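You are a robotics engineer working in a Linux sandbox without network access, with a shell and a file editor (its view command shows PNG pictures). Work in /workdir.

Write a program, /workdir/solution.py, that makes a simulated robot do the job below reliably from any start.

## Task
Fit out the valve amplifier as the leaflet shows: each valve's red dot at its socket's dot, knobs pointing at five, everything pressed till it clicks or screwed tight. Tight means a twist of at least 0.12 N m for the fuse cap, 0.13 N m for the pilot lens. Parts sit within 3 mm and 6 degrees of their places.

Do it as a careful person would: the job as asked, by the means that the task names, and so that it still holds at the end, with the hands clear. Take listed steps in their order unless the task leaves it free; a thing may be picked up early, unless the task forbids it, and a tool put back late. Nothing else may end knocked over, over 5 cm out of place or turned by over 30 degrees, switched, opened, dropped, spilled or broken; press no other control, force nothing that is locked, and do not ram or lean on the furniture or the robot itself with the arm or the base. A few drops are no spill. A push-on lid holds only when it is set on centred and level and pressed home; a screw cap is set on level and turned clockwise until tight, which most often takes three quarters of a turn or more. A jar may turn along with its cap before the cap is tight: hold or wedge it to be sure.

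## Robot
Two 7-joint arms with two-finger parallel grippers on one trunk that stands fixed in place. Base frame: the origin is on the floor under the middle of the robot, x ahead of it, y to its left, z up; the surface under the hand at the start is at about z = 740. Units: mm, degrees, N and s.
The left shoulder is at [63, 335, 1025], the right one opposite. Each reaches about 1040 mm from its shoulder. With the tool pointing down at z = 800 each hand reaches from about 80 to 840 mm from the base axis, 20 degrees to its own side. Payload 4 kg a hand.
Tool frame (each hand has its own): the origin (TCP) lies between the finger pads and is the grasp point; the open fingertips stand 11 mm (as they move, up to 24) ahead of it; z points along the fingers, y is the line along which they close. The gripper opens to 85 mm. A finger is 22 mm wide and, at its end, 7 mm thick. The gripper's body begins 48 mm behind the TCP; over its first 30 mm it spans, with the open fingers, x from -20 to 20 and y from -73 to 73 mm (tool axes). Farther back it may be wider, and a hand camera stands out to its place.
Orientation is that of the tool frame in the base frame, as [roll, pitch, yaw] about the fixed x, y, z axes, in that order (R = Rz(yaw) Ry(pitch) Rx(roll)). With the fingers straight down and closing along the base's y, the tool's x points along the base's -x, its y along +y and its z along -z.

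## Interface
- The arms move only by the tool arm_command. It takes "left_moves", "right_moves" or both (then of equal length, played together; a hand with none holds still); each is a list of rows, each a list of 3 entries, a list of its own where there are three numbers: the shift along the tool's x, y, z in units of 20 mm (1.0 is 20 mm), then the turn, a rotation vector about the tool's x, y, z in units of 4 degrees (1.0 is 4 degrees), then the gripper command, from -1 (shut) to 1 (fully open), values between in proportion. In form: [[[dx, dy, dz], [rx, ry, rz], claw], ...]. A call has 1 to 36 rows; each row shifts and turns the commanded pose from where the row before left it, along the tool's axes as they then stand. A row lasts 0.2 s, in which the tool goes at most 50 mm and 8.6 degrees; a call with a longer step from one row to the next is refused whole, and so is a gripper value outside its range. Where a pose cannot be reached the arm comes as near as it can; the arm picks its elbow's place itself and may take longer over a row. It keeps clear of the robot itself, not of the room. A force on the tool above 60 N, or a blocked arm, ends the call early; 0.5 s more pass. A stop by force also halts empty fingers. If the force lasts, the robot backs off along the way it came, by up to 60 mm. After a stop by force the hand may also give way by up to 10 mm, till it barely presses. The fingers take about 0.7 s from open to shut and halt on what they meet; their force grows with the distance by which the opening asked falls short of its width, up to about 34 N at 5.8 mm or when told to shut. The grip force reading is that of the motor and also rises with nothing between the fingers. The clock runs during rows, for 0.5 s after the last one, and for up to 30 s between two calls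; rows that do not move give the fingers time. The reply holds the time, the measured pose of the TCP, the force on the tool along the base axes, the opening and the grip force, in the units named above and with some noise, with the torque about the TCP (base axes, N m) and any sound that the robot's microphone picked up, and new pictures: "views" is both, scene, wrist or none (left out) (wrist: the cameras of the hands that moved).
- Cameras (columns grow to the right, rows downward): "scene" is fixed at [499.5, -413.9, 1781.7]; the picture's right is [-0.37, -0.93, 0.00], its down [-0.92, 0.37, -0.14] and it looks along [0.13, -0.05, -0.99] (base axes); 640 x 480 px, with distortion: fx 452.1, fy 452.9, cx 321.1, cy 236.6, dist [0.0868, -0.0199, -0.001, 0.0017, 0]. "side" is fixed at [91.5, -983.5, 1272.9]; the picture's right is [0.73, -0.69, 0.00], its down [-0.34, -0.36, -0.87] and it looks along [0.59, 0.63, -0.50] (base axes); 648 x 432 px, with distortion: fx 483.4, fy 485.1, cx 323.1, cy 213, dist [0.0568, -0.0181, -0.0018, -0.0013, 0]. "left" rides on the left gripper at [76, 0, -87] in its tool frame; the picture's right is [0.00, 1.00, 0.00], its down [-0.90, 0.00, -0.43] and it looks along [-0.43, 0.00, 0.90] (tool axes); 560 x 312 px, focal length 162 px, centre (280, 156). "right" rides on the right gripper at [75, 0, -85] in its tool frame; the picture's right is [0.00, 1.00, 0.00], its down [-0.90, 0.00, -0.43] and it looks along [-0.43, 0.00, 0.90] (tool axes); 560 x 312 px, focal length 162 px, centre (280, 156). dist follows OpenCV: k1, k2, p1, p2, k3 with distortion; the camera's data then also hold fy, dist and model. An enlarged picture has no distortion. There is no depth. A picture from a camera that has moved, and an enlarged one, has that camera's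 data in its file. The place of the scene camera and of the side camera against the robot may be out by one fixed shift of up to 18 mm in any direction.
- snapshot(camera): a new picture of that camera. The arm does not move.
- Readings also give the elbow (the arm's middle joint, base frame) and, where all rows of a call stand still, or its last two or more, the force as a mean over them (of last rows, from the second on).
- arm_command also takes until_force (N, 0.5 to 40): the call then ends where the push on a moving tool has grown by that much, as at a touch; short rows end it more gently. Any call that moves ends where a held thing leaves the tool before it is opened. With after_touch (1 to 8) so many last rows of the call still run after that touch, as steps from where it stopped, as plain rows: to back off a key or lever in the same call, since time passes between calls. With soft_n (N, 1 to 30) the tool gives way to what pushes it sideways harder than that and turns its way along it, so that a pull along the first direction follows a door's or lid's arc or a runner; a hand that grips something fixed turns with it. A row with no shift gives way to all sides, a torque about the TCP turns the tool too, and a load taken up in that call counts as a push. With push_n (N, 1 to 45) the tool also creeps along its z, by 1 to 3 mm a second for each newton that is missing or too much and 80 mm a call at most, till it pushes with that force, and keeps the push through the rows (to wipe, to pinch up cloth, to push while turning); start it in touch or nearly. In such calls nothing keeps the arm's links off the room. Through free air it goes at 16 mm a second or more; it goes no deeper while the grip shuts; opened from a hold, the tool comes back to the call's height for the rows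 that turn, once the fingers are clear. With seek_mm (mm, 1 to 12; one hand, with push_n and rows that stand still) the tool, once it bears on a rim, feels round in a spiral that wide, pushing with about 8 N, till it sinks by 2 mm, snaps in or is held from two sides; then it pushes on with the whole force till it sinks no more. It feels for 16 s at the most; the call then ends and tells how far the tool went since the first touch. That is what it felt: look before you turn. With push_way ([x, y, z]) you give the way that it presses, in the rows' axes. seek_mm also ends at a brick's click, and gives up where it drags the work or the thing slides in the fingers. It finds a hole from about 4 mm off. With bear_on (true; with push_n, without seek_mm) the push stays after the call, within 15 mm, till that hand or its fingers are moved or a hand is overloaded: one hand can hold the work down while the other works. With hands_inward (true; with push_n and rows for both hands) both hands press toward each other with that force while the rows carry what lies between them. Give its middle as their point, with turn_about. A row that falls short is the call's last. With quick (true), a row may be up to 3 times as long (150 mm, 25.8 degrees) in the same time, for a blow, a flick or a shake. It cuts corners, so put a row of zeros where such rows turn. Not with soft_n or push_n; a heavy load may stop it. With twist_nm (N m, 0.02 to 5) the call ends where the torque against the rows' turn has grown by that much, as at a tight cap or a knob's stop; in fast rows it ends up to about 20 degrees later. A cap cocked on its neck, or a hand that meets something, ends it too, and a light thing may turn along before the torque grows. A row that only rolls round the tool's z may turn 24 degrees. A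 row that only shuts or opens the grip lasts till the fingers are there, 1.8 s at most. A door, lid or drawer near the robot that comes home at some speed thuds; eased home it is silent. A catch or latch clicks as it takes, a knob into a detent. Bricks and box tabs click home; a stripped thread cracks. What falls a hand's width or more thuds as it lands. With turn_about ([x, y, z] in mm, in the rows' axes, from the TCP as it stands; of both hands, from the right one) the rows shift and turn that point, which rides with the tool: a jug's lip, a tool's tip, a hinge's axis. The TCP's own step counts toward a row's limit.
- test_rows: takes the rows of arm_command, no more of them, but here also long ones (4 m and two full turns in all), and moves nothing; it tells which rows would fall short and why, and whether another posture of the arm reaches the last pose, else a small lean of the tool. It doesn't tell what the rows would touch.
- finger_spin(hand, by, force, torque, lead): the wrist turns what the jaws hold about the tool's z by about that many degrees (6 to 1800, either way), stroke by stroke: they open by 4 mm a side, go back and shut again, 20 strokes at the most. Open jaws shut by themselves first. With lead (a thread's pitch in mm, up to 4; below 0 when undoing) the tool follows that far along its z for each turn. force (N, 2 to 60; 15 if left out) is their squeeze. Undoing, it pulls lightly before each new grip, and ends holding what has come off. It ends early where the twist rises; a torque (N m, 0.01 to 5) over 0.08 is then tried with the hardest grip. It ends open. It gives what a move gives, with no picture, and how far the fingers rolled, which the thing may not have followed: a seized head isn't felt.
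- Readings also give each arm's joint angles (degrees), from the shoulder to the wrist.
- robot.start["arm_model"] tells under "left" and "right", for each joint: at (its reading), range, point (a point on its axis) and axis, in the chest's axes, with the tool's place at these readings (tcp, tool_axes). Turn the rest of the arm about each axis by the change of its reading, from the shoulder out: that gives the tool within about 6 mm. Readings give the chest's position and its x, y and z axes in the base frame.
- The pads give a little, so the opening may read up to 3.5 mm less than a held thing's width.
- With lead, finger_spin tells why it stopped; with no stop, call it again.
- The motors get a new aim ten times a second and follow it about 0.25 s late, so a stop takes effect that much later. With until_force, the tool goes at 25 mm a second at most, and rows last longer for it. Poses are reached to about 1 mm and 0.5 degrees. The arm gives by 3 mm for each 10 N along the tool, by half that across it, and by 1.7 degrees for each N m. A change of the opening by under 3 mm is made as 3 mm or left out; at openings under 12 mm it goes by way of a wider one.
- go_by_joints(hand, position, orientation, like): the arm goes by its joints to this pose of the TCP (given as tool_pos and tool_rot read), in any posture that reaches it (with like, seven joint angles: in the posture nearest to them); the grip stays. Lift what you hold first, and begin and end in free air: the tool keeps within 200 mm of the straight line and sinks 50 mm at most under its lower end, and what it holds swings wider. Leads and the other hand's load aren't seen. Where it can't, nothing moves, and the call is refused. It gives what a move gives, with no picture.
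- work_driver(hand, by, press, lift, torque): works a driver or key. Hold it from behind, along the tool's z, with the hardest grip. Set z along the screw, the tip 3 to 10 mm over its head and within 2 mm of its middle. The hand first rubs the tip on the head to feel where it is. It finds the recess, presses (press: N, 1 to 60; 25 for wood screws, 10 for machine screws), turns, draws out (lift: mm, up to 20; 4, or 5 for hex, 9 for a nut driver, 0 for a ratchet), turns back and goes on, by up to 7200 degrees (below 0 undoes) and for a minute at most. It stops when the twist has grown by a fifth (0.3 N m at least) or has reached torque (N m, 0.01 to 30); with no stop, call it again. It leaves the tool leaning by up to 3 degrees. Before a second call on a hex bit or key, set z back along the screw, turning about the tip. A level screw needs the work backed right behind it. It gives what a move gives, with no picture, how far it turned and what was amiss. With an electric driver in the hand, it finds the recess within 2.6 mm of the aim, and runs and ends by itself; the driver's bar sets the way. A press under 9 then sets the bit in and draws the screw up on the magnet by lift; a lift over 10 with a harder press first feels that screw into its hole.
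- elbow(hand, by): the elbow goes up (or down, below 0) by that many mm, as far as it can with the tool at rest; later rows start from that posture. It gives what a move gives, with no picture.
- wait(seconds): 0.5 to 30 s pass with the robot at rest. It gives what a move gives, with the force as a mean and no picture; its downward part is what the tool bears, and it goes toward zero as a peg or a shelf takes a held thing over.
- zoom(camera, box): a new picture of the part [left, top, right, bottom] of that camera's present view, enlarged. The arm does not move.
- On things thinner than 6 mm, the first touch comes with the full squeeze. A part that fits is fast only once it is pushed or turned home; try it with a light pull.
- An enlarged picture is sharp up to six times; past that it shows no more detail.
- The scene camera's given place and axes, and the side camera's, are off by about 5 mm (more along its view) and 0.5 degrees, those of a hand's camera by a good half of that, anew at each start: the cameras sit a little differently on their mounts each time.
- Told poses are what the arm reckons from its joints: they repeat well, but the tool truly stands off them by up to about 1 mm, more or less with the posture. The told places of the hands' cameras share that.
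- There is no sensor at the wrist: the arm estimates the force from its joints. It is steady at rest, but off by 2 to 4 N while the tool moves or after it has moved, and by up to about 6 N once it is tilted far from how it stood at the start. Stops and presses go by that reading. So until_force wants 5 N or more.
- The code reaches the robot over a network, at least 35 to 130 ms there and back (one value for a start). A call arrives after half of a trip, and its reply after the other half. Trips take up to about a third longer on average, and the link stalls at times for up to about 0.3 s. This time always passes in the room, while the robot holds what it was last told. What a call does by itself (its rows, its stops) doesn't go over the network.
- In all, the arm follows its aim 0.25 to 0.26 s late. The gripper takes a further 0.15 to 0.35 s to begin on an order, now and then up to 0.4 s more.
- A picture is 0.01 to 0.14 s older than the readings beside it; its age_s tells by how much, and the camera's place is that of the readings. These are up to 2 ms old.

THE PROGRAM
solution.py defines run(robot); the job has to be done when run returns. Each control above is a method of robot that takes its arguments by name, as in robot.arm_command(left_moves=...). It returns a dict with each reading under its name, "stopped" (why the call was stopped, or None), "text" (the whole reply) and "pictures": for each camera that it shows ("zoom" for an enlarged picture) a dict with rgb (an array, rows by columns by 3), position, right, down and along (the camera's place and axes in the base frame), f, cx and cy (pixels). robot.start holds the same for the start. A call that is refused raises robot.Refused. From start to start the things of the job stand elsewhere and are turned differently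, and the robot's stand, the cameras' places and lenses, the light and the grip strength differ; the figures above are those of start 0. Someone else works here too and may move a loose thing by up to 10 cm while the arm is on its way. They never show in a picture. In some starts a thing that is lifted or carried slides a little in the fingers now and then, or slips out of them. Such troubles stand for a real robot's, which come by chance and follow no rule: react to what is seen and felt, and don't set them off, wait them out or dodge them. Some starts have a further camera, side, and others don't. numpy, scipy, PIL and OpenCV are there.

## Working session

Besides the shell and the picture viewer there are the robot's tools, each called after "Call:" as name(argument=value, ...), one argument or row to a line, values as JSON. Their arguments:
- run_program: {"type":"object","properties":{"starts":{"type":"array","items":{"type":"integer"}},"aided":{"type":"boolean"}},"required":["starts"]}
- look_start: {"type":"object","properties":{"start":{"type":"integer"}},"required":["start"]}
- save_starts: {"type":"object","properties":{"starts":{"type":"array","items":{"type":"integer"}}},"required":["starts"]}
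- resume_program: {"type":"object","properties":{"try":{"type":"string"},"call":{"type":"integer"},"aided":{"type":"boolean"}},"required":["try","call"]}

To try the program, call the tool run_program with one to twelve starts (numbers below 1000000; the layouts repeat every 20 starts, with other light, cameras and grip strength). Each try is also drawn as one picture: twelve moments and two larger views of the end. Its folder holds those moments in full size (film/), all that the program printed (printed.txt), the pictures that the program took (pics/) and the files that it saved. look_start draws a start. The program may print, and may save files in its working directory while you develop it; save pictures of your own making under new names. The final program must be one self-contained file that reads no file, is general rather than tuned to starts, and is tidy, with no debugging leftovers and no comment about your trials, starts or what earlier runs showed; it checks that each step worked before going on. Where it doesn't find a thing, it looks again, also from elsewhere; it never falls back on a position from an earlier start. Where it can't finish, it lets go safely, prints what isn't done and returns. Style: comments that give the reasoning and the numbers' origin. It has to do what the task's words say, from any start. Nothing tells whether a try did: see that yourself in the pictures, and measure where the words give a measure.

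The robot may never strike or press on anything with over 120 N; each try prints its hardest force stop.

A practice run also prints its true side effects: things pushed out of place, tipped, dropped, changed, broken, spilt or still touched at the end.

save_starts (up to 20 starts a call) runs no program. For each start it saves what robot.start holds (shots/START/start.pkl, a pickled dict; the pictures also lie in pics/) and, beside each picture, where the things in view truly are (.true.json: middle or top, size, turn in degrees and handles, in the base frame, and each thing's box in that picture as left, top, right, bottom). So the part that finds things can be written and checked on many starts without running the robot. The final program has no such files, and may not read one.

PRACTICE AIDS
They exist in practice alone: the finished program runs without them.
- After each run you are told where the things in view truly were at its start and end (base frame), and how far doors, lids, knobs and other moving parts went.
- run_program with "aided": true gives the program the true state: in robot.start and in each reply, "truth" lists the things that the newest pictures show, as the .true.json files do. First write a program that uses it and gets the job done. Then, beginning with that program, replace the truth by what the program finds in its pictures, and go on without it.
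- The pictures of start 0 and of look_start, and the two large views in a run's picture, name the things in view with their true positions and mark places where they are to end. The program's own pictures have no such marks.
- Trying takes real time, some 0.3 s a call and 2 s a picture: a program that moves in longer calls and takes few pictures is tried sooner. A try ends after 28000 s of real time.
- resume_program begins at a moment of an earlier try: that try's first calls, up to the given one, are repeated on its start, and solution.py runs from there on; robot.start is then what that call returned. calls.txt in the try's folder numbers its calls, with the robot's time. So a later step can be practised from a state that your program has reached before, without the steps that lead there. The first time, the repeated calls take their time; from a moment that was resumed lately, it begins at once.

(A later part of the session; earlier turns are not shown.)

```bash
cd /workdir; cat src/70_moving.py
```

```text
# ---------------------------------------------------------------- moving parts about


SLIDE = 28  # a carried part may slide down between the pads by about this much before it is lost

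# A move of the shut fingertips that shifts a part, and the part as it should then lie.
Stroke = collections.namedtuple("Stroke", "cost after start axes travel rolled")


def in_hand(shape, hold):
    """The part in the tool's frame."""
    return Thing(shape, -hold.position @ hold.axes, hold.axes.T)


def distance(one, other):
    """How far two readings of a part are apart at its ends, or at a knob's pointer."""
    ends = np.array([[0, 0, 0], UP * one.shape.length, [one.shape.radius * (not one.shape.turned), 0, 0]])
    return np.linalg.norm(one.at(ends) - other.at(ends), axis=1).max()


def knocked(part):
    """The part, marked as one that may now rest any way up."""
    part.upset = True
    return part


def grips(width, hold):
    """Whether the opening is that of the hold. The pads give, and a part is not as thick everywhere."""
    return 0.7 * hold.width - 1.5 < width < hold.width + 2.5


def tool_for(held, feet, axes):
    """The tool poses that bring the held part to these feet and axes."""
    tool_axes = axes @ held.axes.T
    return feet - tool_axes @ held.foot, tool_axes


class Mover(Scout):
    def approach(self, part, position, axes, opening):
        """Brings the hand to just above the part. Someone may have moved the part meanwhile, so it
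        is looked for from there; that view is a poor one, so a doubt is settled from farther up."""
        checked = part not in self.bench.parts(*KIT)
        while True:
            self.rise()
            self.arm.grip(opening)
            self.travel(position, axes)
            if checked:
                return
            view = self.arm.picture(part.middle, 3 * part.shape.size + 30)
            now = fit(part, [view], self.bench.things(part, self.bench.ledge), step=1, finest=0.5)
            if now.score > LEAST_SCORE and distance(now, part) < 3:
                return
            now, checked = self.examine(part), True
            if not now or distance(now, part) > 2:
                raise Trouble(f"the {part.shape.name} is no longer where it was", part)

    def grasp(self, part, hold):
        arm, axes = self.arm, part.axes @ hold.axes
        position, way = part.at(hold.position), way_in(axes)
        tips = position[2] + (fingers(round(hold.opening)).hull @ axes[2]).min()
        above = way * (part.at(part.shape.hull)[:, 2].max() + 8 - tips) / way[2]
        arm.shunned.append((position, axes))  # till it has worked
        self.approach(part, position + above, axes, hold.opening)
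        if not arm.follow([(position, axes)], 5, until_force=8):
            arm.go(position + above, axes)
            raise Trouble(f"the fingers met something on their way to the {part.shape.name}", knocked(part))
        if part.shape.radius < 6 and not part.standing:
            # There is no height to spare beside so thin a part: the fingers shut just clear of the bench.
            arm.feel(position - 5 * UP, 5)
            arm.go(arm.position + UP * (0.6 + 0.3 * max(arm.force[2], 0)), axes, 3)
        # The pads will centre the part along the closing line; across it, the hand's own error stays.
        held = in_hand(part.shape, hold).moved((position - arm.position) @ axes * [1, 0, 1])
        arm.grip(0)
        if not grips(arm.width, hold):
            arm.grip(hold.opening)
            raise Trouble(f"the fingers did not shut to the width of the {part.shape.name}", knocked(part))
        arm.shunned.pop()
        self.held, self.hold, self.taken = held, hold, part
        self.bench.replace(part)

    def carried(self):
        """The held part in the base frame."""
        return Thing(self.held.shape, self.arm.position + self.arm.axes @ self.held.foot, self.arm.axes @ self.held.axes)

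    def let_go(self, opening):
        """The fingers first open only a little: a tall part that the release sets rocking comes to rest between them."""
        self.arm.opening = self.arm.width + 5
        self.arm.rest(5)
        self.arm.grip(opening)
        self.arm.aim, self.held = (self.arm.position, self.arm.axes), None
        self.rise()

    def ways_down(self):
        """The attitudes in which the held part can be put down, and their costs. Best is stood up and
        facing as it has to in the end, then lying across the arm's line, then as it was taken."""
        shape, hold, taken, yaws = self.held.shape, self.hold, self.taken, np.arange(0, 360, 15.0)
        ways = [(taken.axes, 8)] if not taken.standing else []
        if taken.standing or sets_down(shape, hold, -UP):
            ways.append((np.eye(3), np.abs(wrap(yaws - 180 * bool(shape.dot))) / 40 * bool(taken.standing and (shape.dot or not shape.turned))))
        if not taken.standing and sets_down(shape, hold, underside(hold)):
            ways.append((turn([0, 1, 0], 90 + shape.droop) @ turn(UP, -azimuth_of(underside(hold))), 4))
        attitudes = np.array([turn(UP, yaw) @ axes for axes, _ in ways for yaw in yaws])
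        across = np.abs(np.abs(wrap(azimuth_of(attitudes[:, :, 2].T) + 30)) - 105) / 30 * (np.abs(attitudes[:, 2, 2]) < 0.7)
        return attitudes, np.concatenate([cost + 0 * yaws for _, cost in ways]) + across

    def put_down(self):
        """Sets the held part down on a free spot near the robot."""
        arm, bench, shape, relief = self.arm, self.bench, self.held.shape, self.relief()
        attitudes, costs = self.ways_down()
        spots = bench.chassis.at(np.insert(grid(np.arange(-420, -110, 25), np.arange(-480, 230, 25)), 2, -PLATE, 1))
        reach = shape.radius + 28 if attitudes[costs.argmin(), 2, 2] > 0.7 else shape.size + 25
        disc = np.concatenate([level(np.arange(0, 360, 15)) * r for r in np.arange(0, reach, 10)])
        spots = spots[relief.under(spots[:, None] + disc, 10).max(1) < bench.level + 1]
        # The arm is at its most nimble about 450 mm from the shoulder.
        spots = spots[np.argsort(np.linalg.norm(spots[:, :2] - arm.shoulder[:2] - (390, -230), axis=1))]
        feet = np.array([resting(shape, 0 * UP, axes).foot for axes in attitudes])
        best = np.inf, None, None
        for spot in spots[::3][:25]:
            positions, axes = tool_for(self.held, spot + feet, attitudes)
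            # The bench itself is found by touch, so 2 mm of its margin are waived.
            found, openings = rate_poses(positions + 2 * UP, axes, self.hold.width, arm, relief)
            found[~arm.reaches(positions + 150 * UP, axes, 0.5)] = np.inf  # the way there leads over the other parts
            i = np.argmin(found + costs)
            best = min(best, (found[i] + costs[i], Thing(shape, spot + feet[i], attitudes[i]), openings[i]), key=lambda b: b[0])
            if best[0] < costs.min() + 4.5:
                break
        cost, part, opening = best
        if not np.isfinite(cost):
            raise Trouble(f"there is no room to put the {shape.name} down")
        position, axes = tool_for(self.held, part.foot, part.axes)
        self.travel(position + SLIDE * UP, axes)
        if not arm.feel(position - SLIDE * UP, 5) or not grips(arm.width, self.hold):
            raise Trouble(f"the {shape.name} did not come down on the bench")
        part.upset = self.taken.upset
        bench.loose.append(part)
        self.let_go(opening)
        if not self.verify(part):
            raise Trouble(f"the {shape.name} did not stay where it was put", knocked(part))

    def restage(self, part, hold):
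        """Moves a part to where it is easier to take."""
        self.grasp(part, hold)
        self.put_down()

    def easiest_hold(self, part, relief):
        return min((holds.best(*holds.rate(part, self.arm, relief)) for holds in holds_for(part)), key=lambda b: b[0])

    def strokes(self, part):
        """Ways to shift a thing with the shut fingertips. A lying part is pushed by an end, along itself
        or along a wall that it will line up with, or is rolled under them, by half of their travel. A
        holder may be moved once, by two thirds of the 50 mm that the task allows."""
        bench, along, load = self.bench, azimuth_of(part.axes[:, 2]), [part]
        if part.shape in HOLDERS:
            moves = [(part.yaw + side, 32, False) for side in range(0, 360, 90) if part.shape not in self.shifted]
            load += [t for t in bench.parts(*KIT) if covers(part, t.middle[None])[0]]
        elif part.standing:
            moves = [(way, length, False) for way in range(0, 360, 45) for length in (20, 40)]
        else:
            ways = [along, along + 180] + [wall.yaw + a for wall in [bench.chassis, *bench.parts(*HOLDERS)] for a in range(0, 360, 90)
                                           if covers(wall, part.middle[None], 40)[0] and 3 < abs(wrap(2 * (wall.yaw + a - along))) / 2 < 30]
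            moves = [(along + side, 16, True) for side in (90, -90)] + list(itertools.product(ways, (30, 55, 85, 120), [False]))
        whole, without = self.relief(), self.relief(*load)
        firm = self.relief(*load, *[t for t in bench.parts(*KIT) if not t.standing])
        for way, length, rolled in moves:
            skew = 0 if rolled or part.standing else wrap(2 * (way - along)) / 2
            lined_up = part.moved(0, turn(UP, skew))
            slim = 1 if part.shape in HOLDERS else 0.5
            core = lined_up.at(part.shape.hull[::5] * [slim, slim, 0.9] + [0, 0, 0.05 * part.shape.length])
            path = core + level(way) * np.arange(10, length + 5, 5)[:, None, None]
            if not (firm.under(path, 1) > path[..., 2] + 1).any():
                crowded = (without.under(path, 1) > path[..., 2] + 1).any()
                if crowded and level(way) @ bench.chassis.axes[:, 0] > -0.5:
                    continue  # other parts may only be pushed along toward the open front of the bench
                cost, start, axes, travel = self.best_stroke(part, way, length, rolled, without if rolled else whole, firm)
                if np.isfinite(cost):
                    after = lined_up.moved(travel / 2 if rolled else level(way) * length)
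                    yield Stroke(cost + length / 60 + 4 * crowded, after, start, axes, travel, rolled)

    def best_stroke(self, part, way, length, rolled, first, later):
        """The cost, start, axes and travel of the hand, between the reliefs at the start and later on."""
        skews, asides = ([0], [0]) if rolled or part.standing else ((0, 25, -25), (0, 4, -4, 8, -8))
        asides = (0, 10, -10, 20, -20, 30, -30) if part.shape in HOLDERS else asides
        heading, skew, pitch, roll, aside = grid(range(0, 360, 90), skews, (0, 12, -12, 24, -24), (0, 12, -12, 24, -24), asides).T
        axes, hull, forward = attitude(way + heading + skew, pitch, roll), part.at(part.shape.hull), level(way)
        corners = np.concatenate([finger.corners for finger in fingers(0).solids[::6]]) @ axes.transpose(0, 2, 1)
        costs = (np.abs(pitch) + np.abs(roll) + np.abs(skew)) / 15 + np.abs(aside) / 4
        if rolled:
            costs[np.abs(axes[:, :, 2] @ forward) > 0.05] = np.inf  # their underside, or an edge of it, has to run level
            travel = 1.4 * np.abs(axes[:, :, :2].transpose(0, 2, 1) @ forward) @ [22, 15]
            starts = part.middle - axes[:, :, 2] * fingertip(0) - forward * travel[:, None] / 4
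            starts[:, 2] = part.middle[2] + HANDLING[part.shape].width / 2 - corners[..., 2].min(1)
        else:
            travel = np.full(len(axes), length + 4.0)
            starts = min(part.foot, part.top, key=lambda end: end @ forward) - axes[:, :, 2] * fingertip(0) + np.outer(aside, level(way + 90))
            starts -= forward * (((corners + starts[:, None]) @ forward).max(1) - (hull @ forward).min() + 4)[:, None]
            starts[:, 2] = hull[:, 2].min() + 4 - corners[..., 2].min(1)
        shares = np.linspace(0, 1, length // 15 + 3)
        for share in shares:
            left = np.flatnonzero(np.isfinite(costs))
            positions = starts[left] + forward * share * travel[left, None]
            room = (later if share else first).room(hand_points(0), positions, axes[left])
            room *= self.arm.reaches(positions, axes[left]) & self.arm.reaches(positions + 50 * UP, axes[left], 0.5)
            costs[left] += np.where(room > 0, 4 / np.maximum(room, 1) / len(shares), np.inf)
        i = costs.argmin()
        return costs[i], starts[i], axes[i], forward * travel[i]

    def nudge(self, part, stroke):
        arm, (_, after, start, axes, travel, rolled) = self.arm, stroke
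        self.approach(part, start + UP * (10 if rolled else 45), axes, 0)
        touched = arm.feel(start - 9 * UP * rolled)
        if touched and rolled:
            arm.follow([(arm.position + travel, axes)], 4, push_n=5, push_way=(axes.T @ -UP).tolist())
        elif not touched and not rolled:
            arm.follow([(start + travel, axes)], 5, until_force=12)
            self.shifted.add(part.shape)
            arm.go(arm.position - 3 * unit(travel))
        arm.go(arm.position + 30 * UP)
        self.bench.replace(part, after)
        self.rise()
        after.upset = part.upset
        self.look_again([after])
```

```bash
cd /workdir; cat src/80_fitting.py src/90_run.py
```

```text
# ---------------------------------------------------------------- the job

# The leaflet's steps 2 to 8. The middle valves come last: the fingers need least room there.
STEPS = [(RECTIFIER, OCTAL_SOCKETS[0]), (POWER, OCTAL_SOCKETS[2]), (POWER, OCTAL_SOCKETS[1]),
         *[(PREAMP, p) for p in NOVAL_SOCKETS], *[(CAN, p) for p in NOVAL_SOCKETS],
         (BULB, PILOT_HOLDER), (FUSE, FUSE_HOLDER), (LENS, PILOT_HOLDER), (CAP, FUSE_HOLDER), *[(KNOB, p) for p in SHAFTS],
         *[(RAIL, p) for p in RAIL_PLACES]]
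PATIENCE = 6000  # s; the job takes about a third of that


class Fitter(Mover):
    def home_of(self, shape, place):
        """The sockets' dots are toward the front; a knob's five is toward the rear."""
        chassis = self.bench.chassis
        return upright(shape, chassis.at(vec(*place, HANDLING[shape].home)), chassis.yaw + 180 * bool(shape.dot))

    def plan(self, home):
        """The next move toward fitting a part: a function and its arguments."""
        strays = [part for part in self.bench.parts(*KIT) if covers(self.bench.chassis, part.middle[None])[0]]
        if strays:
            cost, hold = self.easiest_hold(strays[0], self.relief(strays[0]))
            return self.make_room(strays[:1], (cost, self.restage, strays[0], hold))
        if home.shape is RAIL:
            return self.plan_rail(home)
        shape, holds, moves = home.shape, top_holds(home.shape), []
        seat_costs = holds.rate(home, self.arm, self.relief())[0]
        if HANDLING[shape].ending == "tight":
            seat_costs[holds.axes[..., 2, 2] > -0.999] = np.inf
        if shape.turned and not shape.dot:
            seat_costs = seat_costs.min(0)
        for part in self.bench.parts(shape):
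            if part.standing:
                costs, openings = holds.rate(part, self.arm, self.relief(part))
                cost, hold = holds.best(costs + seat_costs, openings)
                moves.append((cost, self.install, part, hold, home))
                cost, hold = holds.best(costs, openings)
            else:
                cost, hold = self.easiest_hold(part, self.relief(part))
            moves.append((cost + 12, self.restage, part, hold))
        cost, *move = min(moves, key=lambda m: m[0])
        return move if cost < 30 else self.make_room(self.bench.parts(shape), (cost - 12, *move))

    def plan_rail(self, home):
        """The stand slides a little when a rail is drawn, so the rails are looked at afresh."""
        holds, moves = rail_holds(), []
        seat_costs = np.minimum(*[holds.rate(home.moved(0, turn(UP, a)), self.arm, self.relief())[0][:, :1] for a in (0, 180)])
        for old in self.bench.parts(RAIL):
            rail = self.verify(old)
            if not rail:
                raise Trouble("a guard rail is no longer where it was", old)
            costs, openings = holds.rate(rail, self.arm, self.relief(rail))
            moves.append((*holds.best(costs + seat_costs, openings), rail))
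        cost, hold, rail = min(moves, key=lambda m: m[0], default=(np.inf, None, None))
        if not np.isfinite(cost):
            raise Trouble("the fingers can't get at a guard rail")
        return self.install, rail, hold, home

    def draw_rail(self):
        """Out of the stand's 16 mm holes, the bar settles between the pads: the legs swing in line
        with the fingers, but for the last 0.8 degrees."""
        self.arm.go(self.arm.aim[0] + 30 * UP, step=5)
        foot = self.carried().foot
        roll = angles_of(self.hold.axes)[2]
        swing = turn(self.hold.axes.T @ level(angles_of(self.hold.axes)[0]), roll - np.clip(roll, -0.8, 0.8))
        bar = self.held.at(UP * 136)
        self.held = Thing(RAIL, bar + swing @ (self.held.foot - bar), swing @ self.held.axes)
        self.arm.go(self.arm.aim[0] + 1.3 * (foot - self.carried().foot) * [1, 1, 0], step=10)  # away from the ledge behind

    def prospect(self, part, before, after):
        """What it would cost to take the part, once a thing has been shifted. If there is no hold yet, the
        less of the bench round it is taken up by holders and chassis, or by the rails' side, the better."""
        bench = self.bench
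        if before is part:
            # It may not line up as planned, and may get back to a place that has proved bad.
            poses, things = [after, Thing(part.shape, part.foot + after.middle - part.middle, part.axes)], bench.things(part)
            if any(distance(after, dead_end) < 12 for dead_end in self.dead_ends):
                return 70
        else:
            poses, things = [part], [after, *bench.things(part, before)]
        relief = Relief(bench.level, things, bench.clutter)
        around = poses[0].middle + np.insert(grid(*[np.arange(-60, 61, 10)] * 2), 2, 0, 1)
        taken = np.any([covers(t, around) for t in things if t.shape not in KIT] + [bench.chassis.local(around)[:, 0] > 0], 0)
        return min(max(self.easiest_hold(pose, relief)[0] for pose in poses), 40 + 30 * taken.mean())

    def make_room(self, parts, fallback):
        """Shifts one of the parts, if none has a good hold; or else a holder beside it, or takes a
        neighbour out of its way."""
        moves = [fallback]
        for part in parts if fallback[0] > 18 else []:
            for stroke in sorted(self.strokes(part), key=lambda s: s.cost):
                moves.append((stroke.cost + self.prospect(part, part, stroke.after), self.nudge, part, stroke))
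                if moves[-1][0] < 16:
                    break
            self.dead_ends.append(part)
        if min(m[0] for m in moves) > 25:
            for part, holder in itertools.product(parts, self.bench.parts(*HOLDERS)):
                for stroke in self.strokes(holder) if covers(holder, part.middle[None], 45)[0] else []:
                    if not covers(stroke.after, part.middle[None], 30)[0]:
                        moves.append((stroke.cost + self.prospect(part, holder, stroke.after), self.nudge, holder, stroke))
            for part, other in itertools.product(parts, self.bench.parts(*KIT)):
                if other is not part and other.shape not in (RAIL, FUSE) and np.linalg.norm((other.middle - part.middle)[:2]) < 110:
                    cost, hold = self.easiest_hold(other, self.relief(other))
                    moves.append((cost + min(self.easiest_hold(part, self.relief(part, other))[0], 60), self.restage, other, hold))
        cost, *move = min(moves, key=lambda m: m[0])
        if not np.isfinite(cost):
            raise Trouble(f"the fingers can't get at the {parts[0].shape.name}")
        return move

    def install(self, part, hold, home):
        arm, how = self.arm, HANDLING[part.shape]
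        self.grasp(part, hold)
        if part.shape is RAIL:
            self.draw_rail()
        same_every = 180 if part.shape is RAIL else 15 if part.shape.turned and not part.shape.dot else 360
        attitudes = np.array([turn(UP, a) @ home.axes for a in range(0, 360, same_every)])
        positions, axes = tool_for(self.held, home.foot, attitudes)
        costs, openings = rate_poses(positions, axes, hold.width, arm, self.relief())
        i = costs.argmin()
        self.travel(positions[i] + UP * (how.entry + SLIDE), axes[i])
        self.insert(positions[i], axes[i], how)
        self.bench.fitted.append(home)
        self.let_go(openings[i] or hold.opening)
        self.set_right(home)
        return True

    def insert(self, position, axes, how):
        """Takes the held part from above its place to its home. The holes leave about 0.6 mm of play,
        so a part often lands on the rim. It feels for its hole lightly: a firm push there would tilt it."""
        arm, name = self.arm, self.held.shape.name
        arm.clicked = False
        if arm.follow([(position + UP * (how.entry + 4), axes)], 5, until_force=8):
            arm.feel(position - 3 * UP)
        elif self.held.shape not in (RAIL, FUSE):  # those two would not stand on the bench to be taken afresh
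            raise Trouble(f"the {name} touches too early, so it has slid in the fingers")
        if how.ending == "tight":
            return self.screw(position)
        if self.held.shape is RAIL:
            self.probe(position, axes)
        for reach in (2, 4):
            if arm.position[2] > position[2] + how.loose + 2 and not arm.clicked:
                arm.press(8, seek_mm=reach)
                self.ease_off(position, axes)
        if arm.position[2] > position[2] + how.loose + 5.5:
            raise Trouble(f"the {name} does not find its hole")
        for options in ({"soft_n": 2}, {"seek_mm": 2}, {}):
            if not arm.clicked:
                arm.press(how.push, **options)
                self.ease_off(position, axes)
            if arm.clicked or how.ending == "depth":
                return
        raise Trouble(f"the {name} does not click home")

    def probe(self, position, axes):
        """Finds a rail's holes. Dragged, its long legs would stick and swing, so it is lifted and set
        down again and again, each time at the likeliest spot not yet tried. One degree of swing
        about the bar is 2.4 mm at the tips, so the doubt is mostly across the rail."""
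        arm, rim = self.arm, self.arm.position[2]
        spots = np.insert(grid(np.arange(-5, 5.1, 0.4), np.arange(-10, 10.1, 0.4)), 2, 0, 1)
        chance = (1 + np.sum((spots / [1, 2, 1]) ** 2, 1)) ** -1.5
        spots = position + spots @ self.bench.chassis.axes.T
        for _ in range(90):
            if arm.position[2] < max(rim - 5, position[2] + 15):  # on the plate it is 19.5 mm short of home
                return arm.feel(position - 3 * UP)
            chance *= 1 - 0.9 * np.exp(-np.sum((spots - arm.position)[:, :2] ** 2, 1) ** 2)
            spot = vec(*spots[chance.argmax(), :2], rim)
            arm.follow([(vec(*arm.position[:2], rim + 4), axes), (spot + 4 * UP, axes)], 5)
            arm.feel(spot - 8 * UP)
        raise Trouble("the guard rail does not find its holes")

    def ease_off(self, position, axes):
        """Takes the push off (the arm gives 3 mm for 10 N), and the sideways drift that came with it."""
        arm = self.arm
        arm.go(vec(*position[:2], arm.position[2] + 0.3 * max(arm.force[2] - 4, 0)), axes, 3)

    def screw(self, position):
        """The part is let go on its thread and taken anew a little higher: that makes up for a slide in
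        the fingers, and keeps the knuckles above the transformer as they come round. It is tightened to
        0.2 N m, half as much again as the task asks."""
        arm = self.arm
        arm.grip(self.hold.width + 9)
        arm.go(position + 5.5 * UP, step=5)
        for _ in range(4):
            arm.read(self.robot.finger_spin(hand="right", by=720, force=15, torque=0.2, lead=1))
            arm.aim = arm.position, arm.axes
            if np.linalg.norm((arm.position - position)[:2]) > 3:
                break
            if "rose to the torque" in arm.stopped:
                return
        raise Trouble(f"the {self.held.shape.name} did not come tight")

    def inspect(self, home):
        """The fitted part as a close picture shows it, or None. Its foot can only be in its place, so a
        shift of its top is a lean."""
        self.arm.opening = 85
        shape, chassis = home.shape, self.bench.chassis
        if shape.dot:
            socket_dot = min(chassis.at(SOCKET_DOTS), key=lambda dot: np.linalg.norm(dot - home.at(vec(25, 0, 0))))
            found = seated(home, socket_dot, self.close_look(home, home.yaw + vec(0, 15, -15)))
            if found:
                return found
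        views, others = [self.close_look(home)], [chassis] + [t for t in self.bench.fitted if not covers(home, t.foot[None])[0]]
        sways = vec(0, 8, -8) if shape is RAIL else vec(0)  # loose in its holes, a rail's bar can lean so far
        found = max((fit(home.moved(sway * home.axes[:, 1]), views, others) for sway in sways), key=lambda t: t.score)
        if found.score < LEAST_SCORE - 0.15 or np.linalg.norm(found.foot - home.foot) > 8 + sways.max():
            return None
        if shape.dot:
            return with_dot(found, views, others)
        lean = (found.foot - home.foot) / shape.length * (shape.length > 50)
        return Thing(shape, found.foot - lean * shape.length, Rotation.from_rotvec(np.cross(UP, lean)).as_matrix() @ found.axes)

    def set_right(self, home):
        """Turns and straightens a fitted part till it is within half of what the task allows: 3 degrees,
        and 1.5 mm at its middle."""
        for _ in range(6):
            found = self.inspect(home)
            if not found:
                self.bench.fitted.remove(home)
                raise Trouble(f"the {home.shape.name} is not in its place", knocked(home.moved(0)))
            turned = np.degrees(Rotation.from_matrix(found.axes @ home.axes.T).magnitude())
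            if home.shape.length < 35 and home.shape is not KNOB or turned < 3 and np.linalg.norm(found.top - home.top) < 3:
                return
            holds = top_holds(home.shape)
            costs, openings = holds.rate(found, self.arm, self.relief(home))
            cost, hold = holds.best(costs + holds.rate(home, self.arm, self.relief(home))[0], openings)
            if not np.isfinite(cost):
                return
            self.grasp(found, hold)
            self.arm.go(*tool_for(self.held, home.foot, home.axes), 1)
            self.let_go(hold.opening)

    def fit_part(self, home):
        """Makes move after move till the part is home. A hitch is put right before the next move; two
        whole searches that find no such part end the attempt."""
        trouble, searches = None, 0
        for _ in range(16):
            if self.arm.clock > PATIENCE:
                break
            try:
                if trouble:
                    self.recover(trouble)
                trouble = None
                while not self.bench.parts(home.shape) and searches < 2:
                    searches += 1
                    self.look_again([], [home.shape])
                if not self.bench.parts(home.shape):
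                    break
                move, *arguments = self.plan(home)
                if move(*arguments):
                    return
            except Trouble as new_trouble:
                trouble = new_trouble
        raise trouble or Trouble(f"no {home.shape.name} could be {'fitted' if self.bench.parts(home.shape) else 'found'}")

    def recover(self, trouble):
        """Puts down what is still held; if that doesn't settle where everything is, looks again."""
        arm, lost = self.arm, list(trouble.lost)
        try:
            if self.held and grips(arm.width, self.hold):
                return self.put_down()
        except Trouble as next_trouble:
            lost += next_trouble.lost
        if self.held:
            lost.append(knocked(self.carried()))
            self.let_go(arm.width + 7)
        self.rise()
        # With nothing lost, the plan has failed for what is known of the parts in the way: it is measured anew.
        self.look_again(lost or [t for t in self.bench.parts(*KIT) if t.upset])

    def retire(self):
        """Puts down what is still held and lifts the hand clear."""
        try:
            if self.held:
                self.recover(Trouble("a part is still in the hand"))
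            self.travel(self.arm.nimble + 50 * UP, attitude(-20, 10))
        except Trouble as trouble:
            print(f"The hand stays where it is: {trouble}.")
def park_left_arm(robot):
    """The left hand starts over the bench; it goes up and out to its own side."""
    start = robot.start
    axes = Rotation.from_euler("xyz", start["left_tool_rot"], degrees=True).as_matrix()
    step = axes.T @ (vec(380, 480, 1080) - start["left_tool_pos"]) / 16
    robot.arm_command(left_moves=[[(step / 20).tolist(), [0, 0, 0], 1]] * 16, views="none")


def run(robot):
    fitter, left = Fitter(robot), list(STEPS)
    try:
        park_left_arm(robot)
        fitter.take_stock(fitter.find_chassis())
        while left:
            fitter.fit_part(fitter.home_of(*left[0]))
            left.pop(0)
    except (Trouble, robot.Refused) as trouble:
        print(f"Stopped: {trouble}. Not fitted: {', '.join(shape.name for shape, _ in left)}.")
    fitter.retire()
```

```bash
cd /workdir; cat src/60_looking.py
```

```text
# ---------------------------------------------------------------- getting about and looking


def red_dots(picture):
    """The middles of the small round red patches, in pixels."""
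    r, g = np.float32(picture.rgb.transpose(2, 0, 1)[:2])
    count, labels, boxes, _ = cv2.connectedComponentsWithStats(np.uint8((r - g > 0.3 * (r + g + 10)) & (r > 90)))
    found = []
    for i in range(1, count):
        x, y, w, h, area = boxes[i]
        if area >= max(12, 0.6 * w * h) and min(x, y) > 3 and x + w < r.shape[1] - 3 and y + h < r.shape[0] - 3:
            near = np.s_[y - 3:y + h + 3, x - 3:x + w + 3]
            redness, inside = (r - g)[near], labels[near] == i
            weight = ramp(redness, np.median(redness[~inside]), np.percentile(redness[inside], 70))
            found.append(vec(*ndimage.center_of_mass(weight * ndimage.binary_dilation(inside, iterations=2))[::-1]) + (x - 3, y - 3))
    return np.array(found).reshape(-1, 2)


def seated(home, socket_dot, picture):
    """The fitted valve as a picture from the front shows it, or None. The socket holds its foot, so
    its two dots, measured against the socket's, give its turn and its lean to within a degree."""
    shape, pixels = home.shape, red_dots(picture)
    glass = np.linalg.norm(shape.solids[-1].corners[0, :2])
    dots = np.array([(shape.dot[0] + 1, 0, shape.dot[1]), (0.8 * glass, 0, shape.length - 0.13 * glass)])
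    offs = np.array([min(picture.on_level(pixels, point[2]) - point, key=np.linalg.norm, default=99 * UP)
                     for point in (socket_dot, *home.at(dots))])
    if np.linalg.norm(offs, axis=1).max() > 9:
        return None

    def posed(turning):
        return Thing(shape, home.foot, Rotation.from_rotvec(turning).as_matrix() @ home.axes)

    rays = unit(home.at(dots) + offs[1:] - offs[0] - picture.eye)
    return posed(least_squares(lambda x: np.cross(posed(x).at(dots) - picture.eye, rays).ravel(), np.zeros(3)).x)


def chassis_in(pictures, level_z):
    """The chassis, from the pattern of the six red dots at its sockets; None if no picture has it."""
    best, least = None, 6 * 4.0
    for picture in pictures:
        dots = picture.on_level(red_dots(picture), level_z + PLATE)
        for first, third in itertools.permutations(dots, 2):
            guess = upright(CHASSIS, 0 * UP, azimuth_of(first - third) - 90)
            guess.foot = (first + third) / 2 - guess.at(SOCKET_DOTS[1])
            misfit = np.linalg.norm(guess.at(SOCKET_DOTS)[:, None] - dots, axis=-1).min(1).sum()
            if misfit < least and abs(guess.yaw) < 90:  # the pattern is the same from behind
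                best, least = guess, misfit
    return best


def calibrate(chassis, pictures, camera):
    """Finds the chassis' place and the camera's error together, from the dots seen from all round."""
    seen = []
    for picture in pictures:
        pixels = red_dots(picture)
        off = np.linalg.norm(picture.on_level(pixels, chassis.foot[2])[:, None] - chassis.at(SOCKET_DOTS), axis=-1)
        if (off.min(1) < 16).any():
            seen.append((picture, pixels[off.min(1) < 16], off.argmin(1)[off.min(1) < 16]))

    def misses(x):
        dots = upright(CHASSIS, x[6:9], x[9]).at(SOCKET_DOTS)
        for picture in pictures:
            picture.correct(x[:6])
        return np.concatenate([(p.on_level(pixels, x[8]) - dots[which])[:, :2].ravel() for p, pixels, which in seen])

    result = least_squares(misses, np.r_[camera.error, chassis.foot, chassis.yaw], loss="soft_l1", f_scale=0.3)
    if len(seen) < 4 or np.median(np.abs(misses(result.x))) > 1:
        raise Trouble("the sockets' dots don't agree between the pictures")
    camera.error, chassis = result.x[:6], upright(CHASSIS, result.x[6:9], result.x[9])
    # The plate is the colour reference: a warm grey, with 5 % more red and 14 % less blue than green.
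    plate = chassis.at(np.insert(grid(np.arange(-90, 20, 6), np.arange(-170, 170, 6)), 2, 0, 1))
    colours = [p.rgb[tuple(np.int32(p.pixels(plate[p.shows(plate)])).T[::-1])] for p, _, _ in seen]
    camera.neutral = (np.median(np.concatenate(colours), 0) + 3) * np.exp([-0.05, 0, 0.145])
    return chassis


class Scout:
    """Moves the hand about above the bench and keeps the knowledge of the bench up to date."""

    def __init__(self, robot):
        self.robot, self.arm = robot, Arm(robot)
        self.bench, self.reliefs = None, {}
        self.held = self.hold = self.taken = None  # the part in the tool's frame, the hold, the part as it was found
        self.shifted, self.dead_ends = set(), []  # the shapes that have been pushed; parts that lay where they could not be taken

    def relief(self, *but):
        if not self.bench:
            return Relief(740)  # the level that the robot is told
        key = (*self.bench.things(*but), self.bench.clutter.tobytes())
        if key not in self.reliefs:
            self.reliefs = {**dict(list(self.reliefs.items())[-3:]), key: Relief(self.bench.level, key[:-1], self.bench.clutter)}
        return self.reliefs[key]

    def route(self, start, end, points, relief):
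        """Poses that lead from above one pose to above the other, 22 mm clear of everything. To keep
        within its joints the hand may turn either way round, tilt early or late, and draw in toward
        the robot at either end before it turns."""
        begin, finish = np.r_[start[0], angles_of(start[1])], np.r_[end[0], angles_of(end[1])]
        short = wrap(finish[3] - begin[3])
        pulls = sorted(grid((0, 120, 240), (0, 120, 240), (0, 35, -35)), key=lambda p: np.abs(p).sum())
        for (first, last, veer), swing, power in itertools.product(pulls, (short, short - np.sign(short) * 360), (1, 3, 1 / 3)):
            finish[3] = begin[3] + swing
            inner = [pose + np.r_[pull * level(azimuth_of(self.arm.shoulder - pose[:3]) + veer), 0, 0, 0] for pose, pull in ((begin, first), (finish, last))]
            stops, rows = [begin, *inner, finish], [begin]
            for a, b in zip(stops, stops[1:]):
                t = np.linspace(0, 1, int(np.ceil(max(np.linalg.norm((b - a)[:3]) / 30, np.abs(b - a)[3:].sum() / 7))) + 1)[1:, None]
                rows += list(a + (b - a) * t ** vec(1, 1, 1, 1, power, power))
            positions, axes = np.array(rows)[:, :3], attitude(*np.array(rows).T[3:])
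            low = positions[:, 2] + (points @ axes[:, 2].T).min(0) - relief.level - 25  # above a stray lying part
            z = positions[:, 2] + np.maximum(0, 22 - np.minimum(relief.gaps(points, positions, axes, 10), low))
            z = ndimage.maximum_filter1d(z, 3)
            positions[:, 2] = np.minimum(np.maximum.accumulate(z), np.maximum.accumulate(z[::-1])[::-1])
            last_joint = self.arm.wrist_joints(positions, axes)[3]
            if self.arm.reaches(positions, axes, 0)[1:].all() and (np.abs(np.diff(last_joint)) < 90).all():
                return list(zip(positions, axes))
        return None

    def outline(self):
        """Points on the hand and on what it holds, in the tool's frame."""
        if self.held:
            return np.r_[hand_points(self.arm.width), self.held.at(self.held.shape.hull[::3])]
        return hand_points(self.arm.width, self.arm.opening)

    def rise(self):
        """Lifts the hand till its load is clear, or till its empty fingers are free to open and shut."""
        (position, axes), points = self.arm.aim, self.outline() if self.held else hand_points(0, 28, 56, 85)
        gap = self.relief().gaps(points, position[None], axes[None], 3)[0]
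        if gap < 4:
            self.arm.go(position + UP * (6 - gap), step=20)

    def travel(self, position, axes):
        """Straight up, across, and straight down to the pose."""
        arm, relief, points = self.arm, self.relief(), self.outline()
        poses = self.route(arm.aim, (position, axes), points, relief)
        if not poses:
            middle = arm.nimble, attitude(-20, 10)
            legs = self.route(arm.aim, middle, points, relief), self.route(middle, (position, axes), points, relief)
            if not all(legs):
                raise Trouble("the arm has no way there")
            poses = legs[0] + legs[1]
        for way in (poses, poses[-1:]):
            arm.traverse(way)
            if np.linalg.norm(arm.position - poses[-1][0]) < 4 and Rotation.from_matrix(arm.axes @ axes.T).magnitude() < 0.04:
                break
        else:
            arm.by_joints(*poses[-1])
        if np.linalg.norm(arm.aim[0] - position) > 1:
            arm.go(position, axes, 25)

    def look(self, point, across, *offsets, heading=0, pitch=15):
        """A picture of the point, with the camera at about the first of these offsets from it that
        can be had. Higher up, and nearer to the robot or farther from it, will do where the arm must."""
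        arm = self.arm
        inward = -level(azimuth_of(point - arm.shoulder))
        choices = grid(range(len(offsets)), (1, 1.2, 1.5), (0, 40, -40, 90, -90, 160), range(-180, 180, 30), (-10, 5, 15, 25, 35, 45))
        eyes = point + np.array(offsets)[choices[:, 0].astype(int)] * choices[:, 1:2] + inward * choices[:, 2:3]
        known = {tuple(a): attitude(*a) for a in np.unique(choices[:, 3:], axis=0)}
        axes = np.array([known[tuple(a)] for a in choices[:, 3:]])
        positions = eyes - axes @ arm.eye
        seen = np.einsum("ni,nij->nj", unit(point - eyes), axes) @ arm.eye_axes
        # The fingers begin 12 degrees below the picture's middle.
        good = arm.reaches(positions, axes) & (seen[:, 1] < 0.03) & (seen[:, 2] > 0.85)
        cost = np.abs(choices[:, :3]) @ [1, 3, 0.03] + np.abs(wrap(choices[:, 3] - heading)) / (150 - 120 * bool(heading)) + np.abs(choices[:, 4] - pitch) / (40 - 30 * (pitch != 15))
        for i in sorted(np.flatnonzero(good), key=lambda i: cost[i]):
            if self.relief().gaps(self.outline(), positions[i:i + 1], axes[i:i + 1], 10)[0] > 22:
                self.travel(positions[i], axes[i])
                return arm.picture(point, across)
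        raise Trouble("the camera can't get there")

    def overviews(self, points):
        """Pictures of the bench from 360 mm above those of the points that the arm can get to."""
        self.arm.opening, pictures = 85, []
        for point in points:
            with contextlib.suppress(Trouble):
                pictures.append(self.look(point, 300, 360 * UP))
        return pictures

    def sweep(self, shift=0.0):
        """Twelve pictures that cover the right arm's part of the bench."""
        z = self.bench.level if self.bench else 740
        return self.overviews([vec(x + shift, y + shift, z) for x, ys in ((430, 1), (600, -1), (770, 1)) for y in (-830, -600, -370, -140)[::ys]])

    def find_chassis(self):
        for shift in (0, -50, 40):
            pictures = self.sweep(shift)
            chassis = chassis_in(pictures, 740)
            if chassis:
                break
        else:
            raise Trouble("the chassis is not to be seen")
        self.bench, middle = Bench(chassis), chassis.at(SOCKET_DOTS.mean(0))
        # Turning the hand shows the camera's sideways error, tilting it the error in depth.
        close = [self.look(middle, 150, vec(*offset), heading=heading, pitch=pitch) for heading, pitch, offset in (
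            (60, 15, (0, 20, 240)), (-90, 15, (0, -20, 240)), (0, 15, (0, 0, 175)), (0, 45, (-100, 0, 200)),
            (30, 45, (-80, -50, 200)), (0, -10, (55, 0, 200)), (180, 15, (-30, 0, 220)))]
        self.bench = Bench(calibrate(chassis, pictures + close, self.arm.camera))
        return pictures

    def close_look(self, thing, azimuths=(), border=0):
        """A close picture from straight above, or at a slant from the first azimuth with a clear view."""
        points = thing.at(UP * np.linspace(0.2, 1, 5)[:, None] * thing.shape.length)
        offsets = [level(a) * 140 + UP * (150 + thing.shape.length * thing.standing / 2) for a in azimuths]
        offsets.sort(key=lambda o: sum(t.hides(points, thing.middle + o).sum() for t in self.bench.things(thing)))
        above = UP * (190 + thing.shape.length * thing.standing / 2)
        return self.look(thing.middle, max(2.4 * thing.shape.size + border, 80), *offsets or [above])

    def examine(self, part):
        """What close pictures make of a part: None if it isn't there."""
        self.arm.opening = 85
        found = self.study(part) if part.upset else self.measure(part)
        lies = found and abs(found.axes[2, 2]) < 0.5
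        if found and (found.shape is CAN and lies or found.shape is CAP and (lies or part.upset)):
            ways = azimuth_of(found.axes[:, 2]) + vec(0, 180)[:, None] if lies else [vec(180, 120, -120, 60, -60)]
            if sum(top_likeness(found, self.close_look(found, way)) for way in ways) < 0:
                found.foot, found.axes = found.top, found.axes * [1, -1, -1]
        if found:
            found.checked, found.upset = True, part.upset and not found.standing
        return found

    def measure(self, part):
        """The place of a part that stands or lies about where it is thought to, and a standing valve's turn."""
        views, others, way = [self.close_look(part)], self.bench.things(part), azimuth_of(part.axes[:, 2])
        if part.shape.dot and part.standing:
            way = (with_dot(self.bench.recognise(part, views), views, others) or part).yaw
            views.append(self.close_look(part, way + vec(0, 20, -20, 180, 40, -40, 150, -150)))
        elif part.shape.dot:
            views.append(self.close_look(part, way + vec(90, -90, 45, -45, 135, -135)))
        found = self.bench.recognise(part, views)
        score = found.score
        if score < LEAST_SCORE:
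            return None
        if found.shape.dot and found.standing:
            rough, fine = with_dot(found, views, others), with_dot(centred(found, views[1]), views[1:], others)
            if not rough:
                return None
            head_on = fine and abs(unit((views[1].eye - found.middle)[:2]) @ rough.axes[:2, 0]) > 0.75
            found = upright(found.shape, found.foot, (fine if head_on else rough).yaw)
        found.score = score
        return found

    def study(self, part):
        """The pose of an upset part, from above and from three sides. Its score is its prominence."""
        bench = self.bench
        views = [self.close_look(part, ways, 60) for ways in [(), *(way + vec(0, 25, -25, 50, -50) for way in (180, 60, -60))]]
        found = bench.make_out(part, views)
        if found:
            found.score = prominence(found, views, bench.things(part, bench.ledge))
        return found if found and found.score > 0.25 else None

    def verify(self, part):
        """Lists what close pictures make of the part in its stead, and returns that."""
        found = self.examine(part)
        self.bench.replace(part, found)
        return self.verify(found) if found and part.upset and found.shape.dot and found.standing else found

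    def take_stock(self, pictures, widely=False, upset=False):
        """Finds what is missing in the pictures and checks each find from close by. A wrong find
        may have stood in the way of a right one, so the search is then made anew."""
        bench = self.bench
        for _ in range(8):
            bench.loose = [t for t in bench.loose if t.checked or t.shape not in KIT]
            bench.search(pictures, widely)
            for part in [t for t in bench.parts(*KIT) if not t.checked]:
                part.upset = upset
                found = self.verify(part)
                if not found:
                    bench.mistaken.append(part)
                elif found.shape is not part.shape:
                    rivals = [t for t in bench.parts(found.shape) if t.checked]
                    if len(rivals) + sum(t.shape is found.shape for t in bench.fitted) > KIT[found.shape]:
                        bench.mistaken.append(part)
                        bench.replace(min(rivals, key=lambda t: t.score))
                if not found or found.shape is not part.shape:
                    break
            else:
                break
        bench.loose, bench.mistaken = [t for t in bench.loose if t.checked or t.shape not in KIT], []
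        bench.map_clutter(pictures)

    def find_fallen(self, shape, pictures, near):
        """Looks for a missing part wherever something new has appeared, and lists the best match."""
        best = None
        for guess in self.bench.novelties(shape, pictures, near)[:4]:
            guess.upset = True
            found = self.examine(guess)
            if found and found.shape is shape and not any(overlap(found, t) for t in self.bench.parts(*KIT)):
                best = max(best or found, found, key=lambda t: t.score)
                if best.score > 0.6:
                    break
        if best:
            self.bench.loose.append(best)
            if shape.dot and best.standing:
                self.verify(best)
            self.bench.map_clutter(pictures)

    def look_again(self, lost, wanted=()):
        """Brings the knowledge of the bench up to date, till the lost things and all parts of the
        wanted shapes are found: first round the lost things, then everywhere, then from other places."""
        bench, upset = self.bench, any(thing.upset for thing in lost)
        unknown = {shape: bench.missing(shape) - sum(t.shape is shape and t not in bench.loose for t in lost) for shape in {**HOLDERS, **KIT}}
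        unknown.update(dict.fromkeys(wanted, 0))
        for shift, widely in ((None, False), (0, False), (-60, True)):
            pictures = self.overviews([bench.ground(t.middle[None])[0] for t in lost]) + (self.sweep(shift) if shift is not None else [])
            for thing in [*lost, *bench.gone(pictures)]:
                bench.replace(thing)
            if pictures:
                self.take_stock(pictures, widely, upset or widely)
                for shape in KIT if upset or shift is not None else []:
                    for _ in range(bench.missing(shape) - unknown[shape]):
                        self.find_fallen(shape, pictures, lost[0].middle if lost else bench.chassis.foot)
                if all(bench.missing(shape) <= count for shape, count in unknown.items()):
                    return
```

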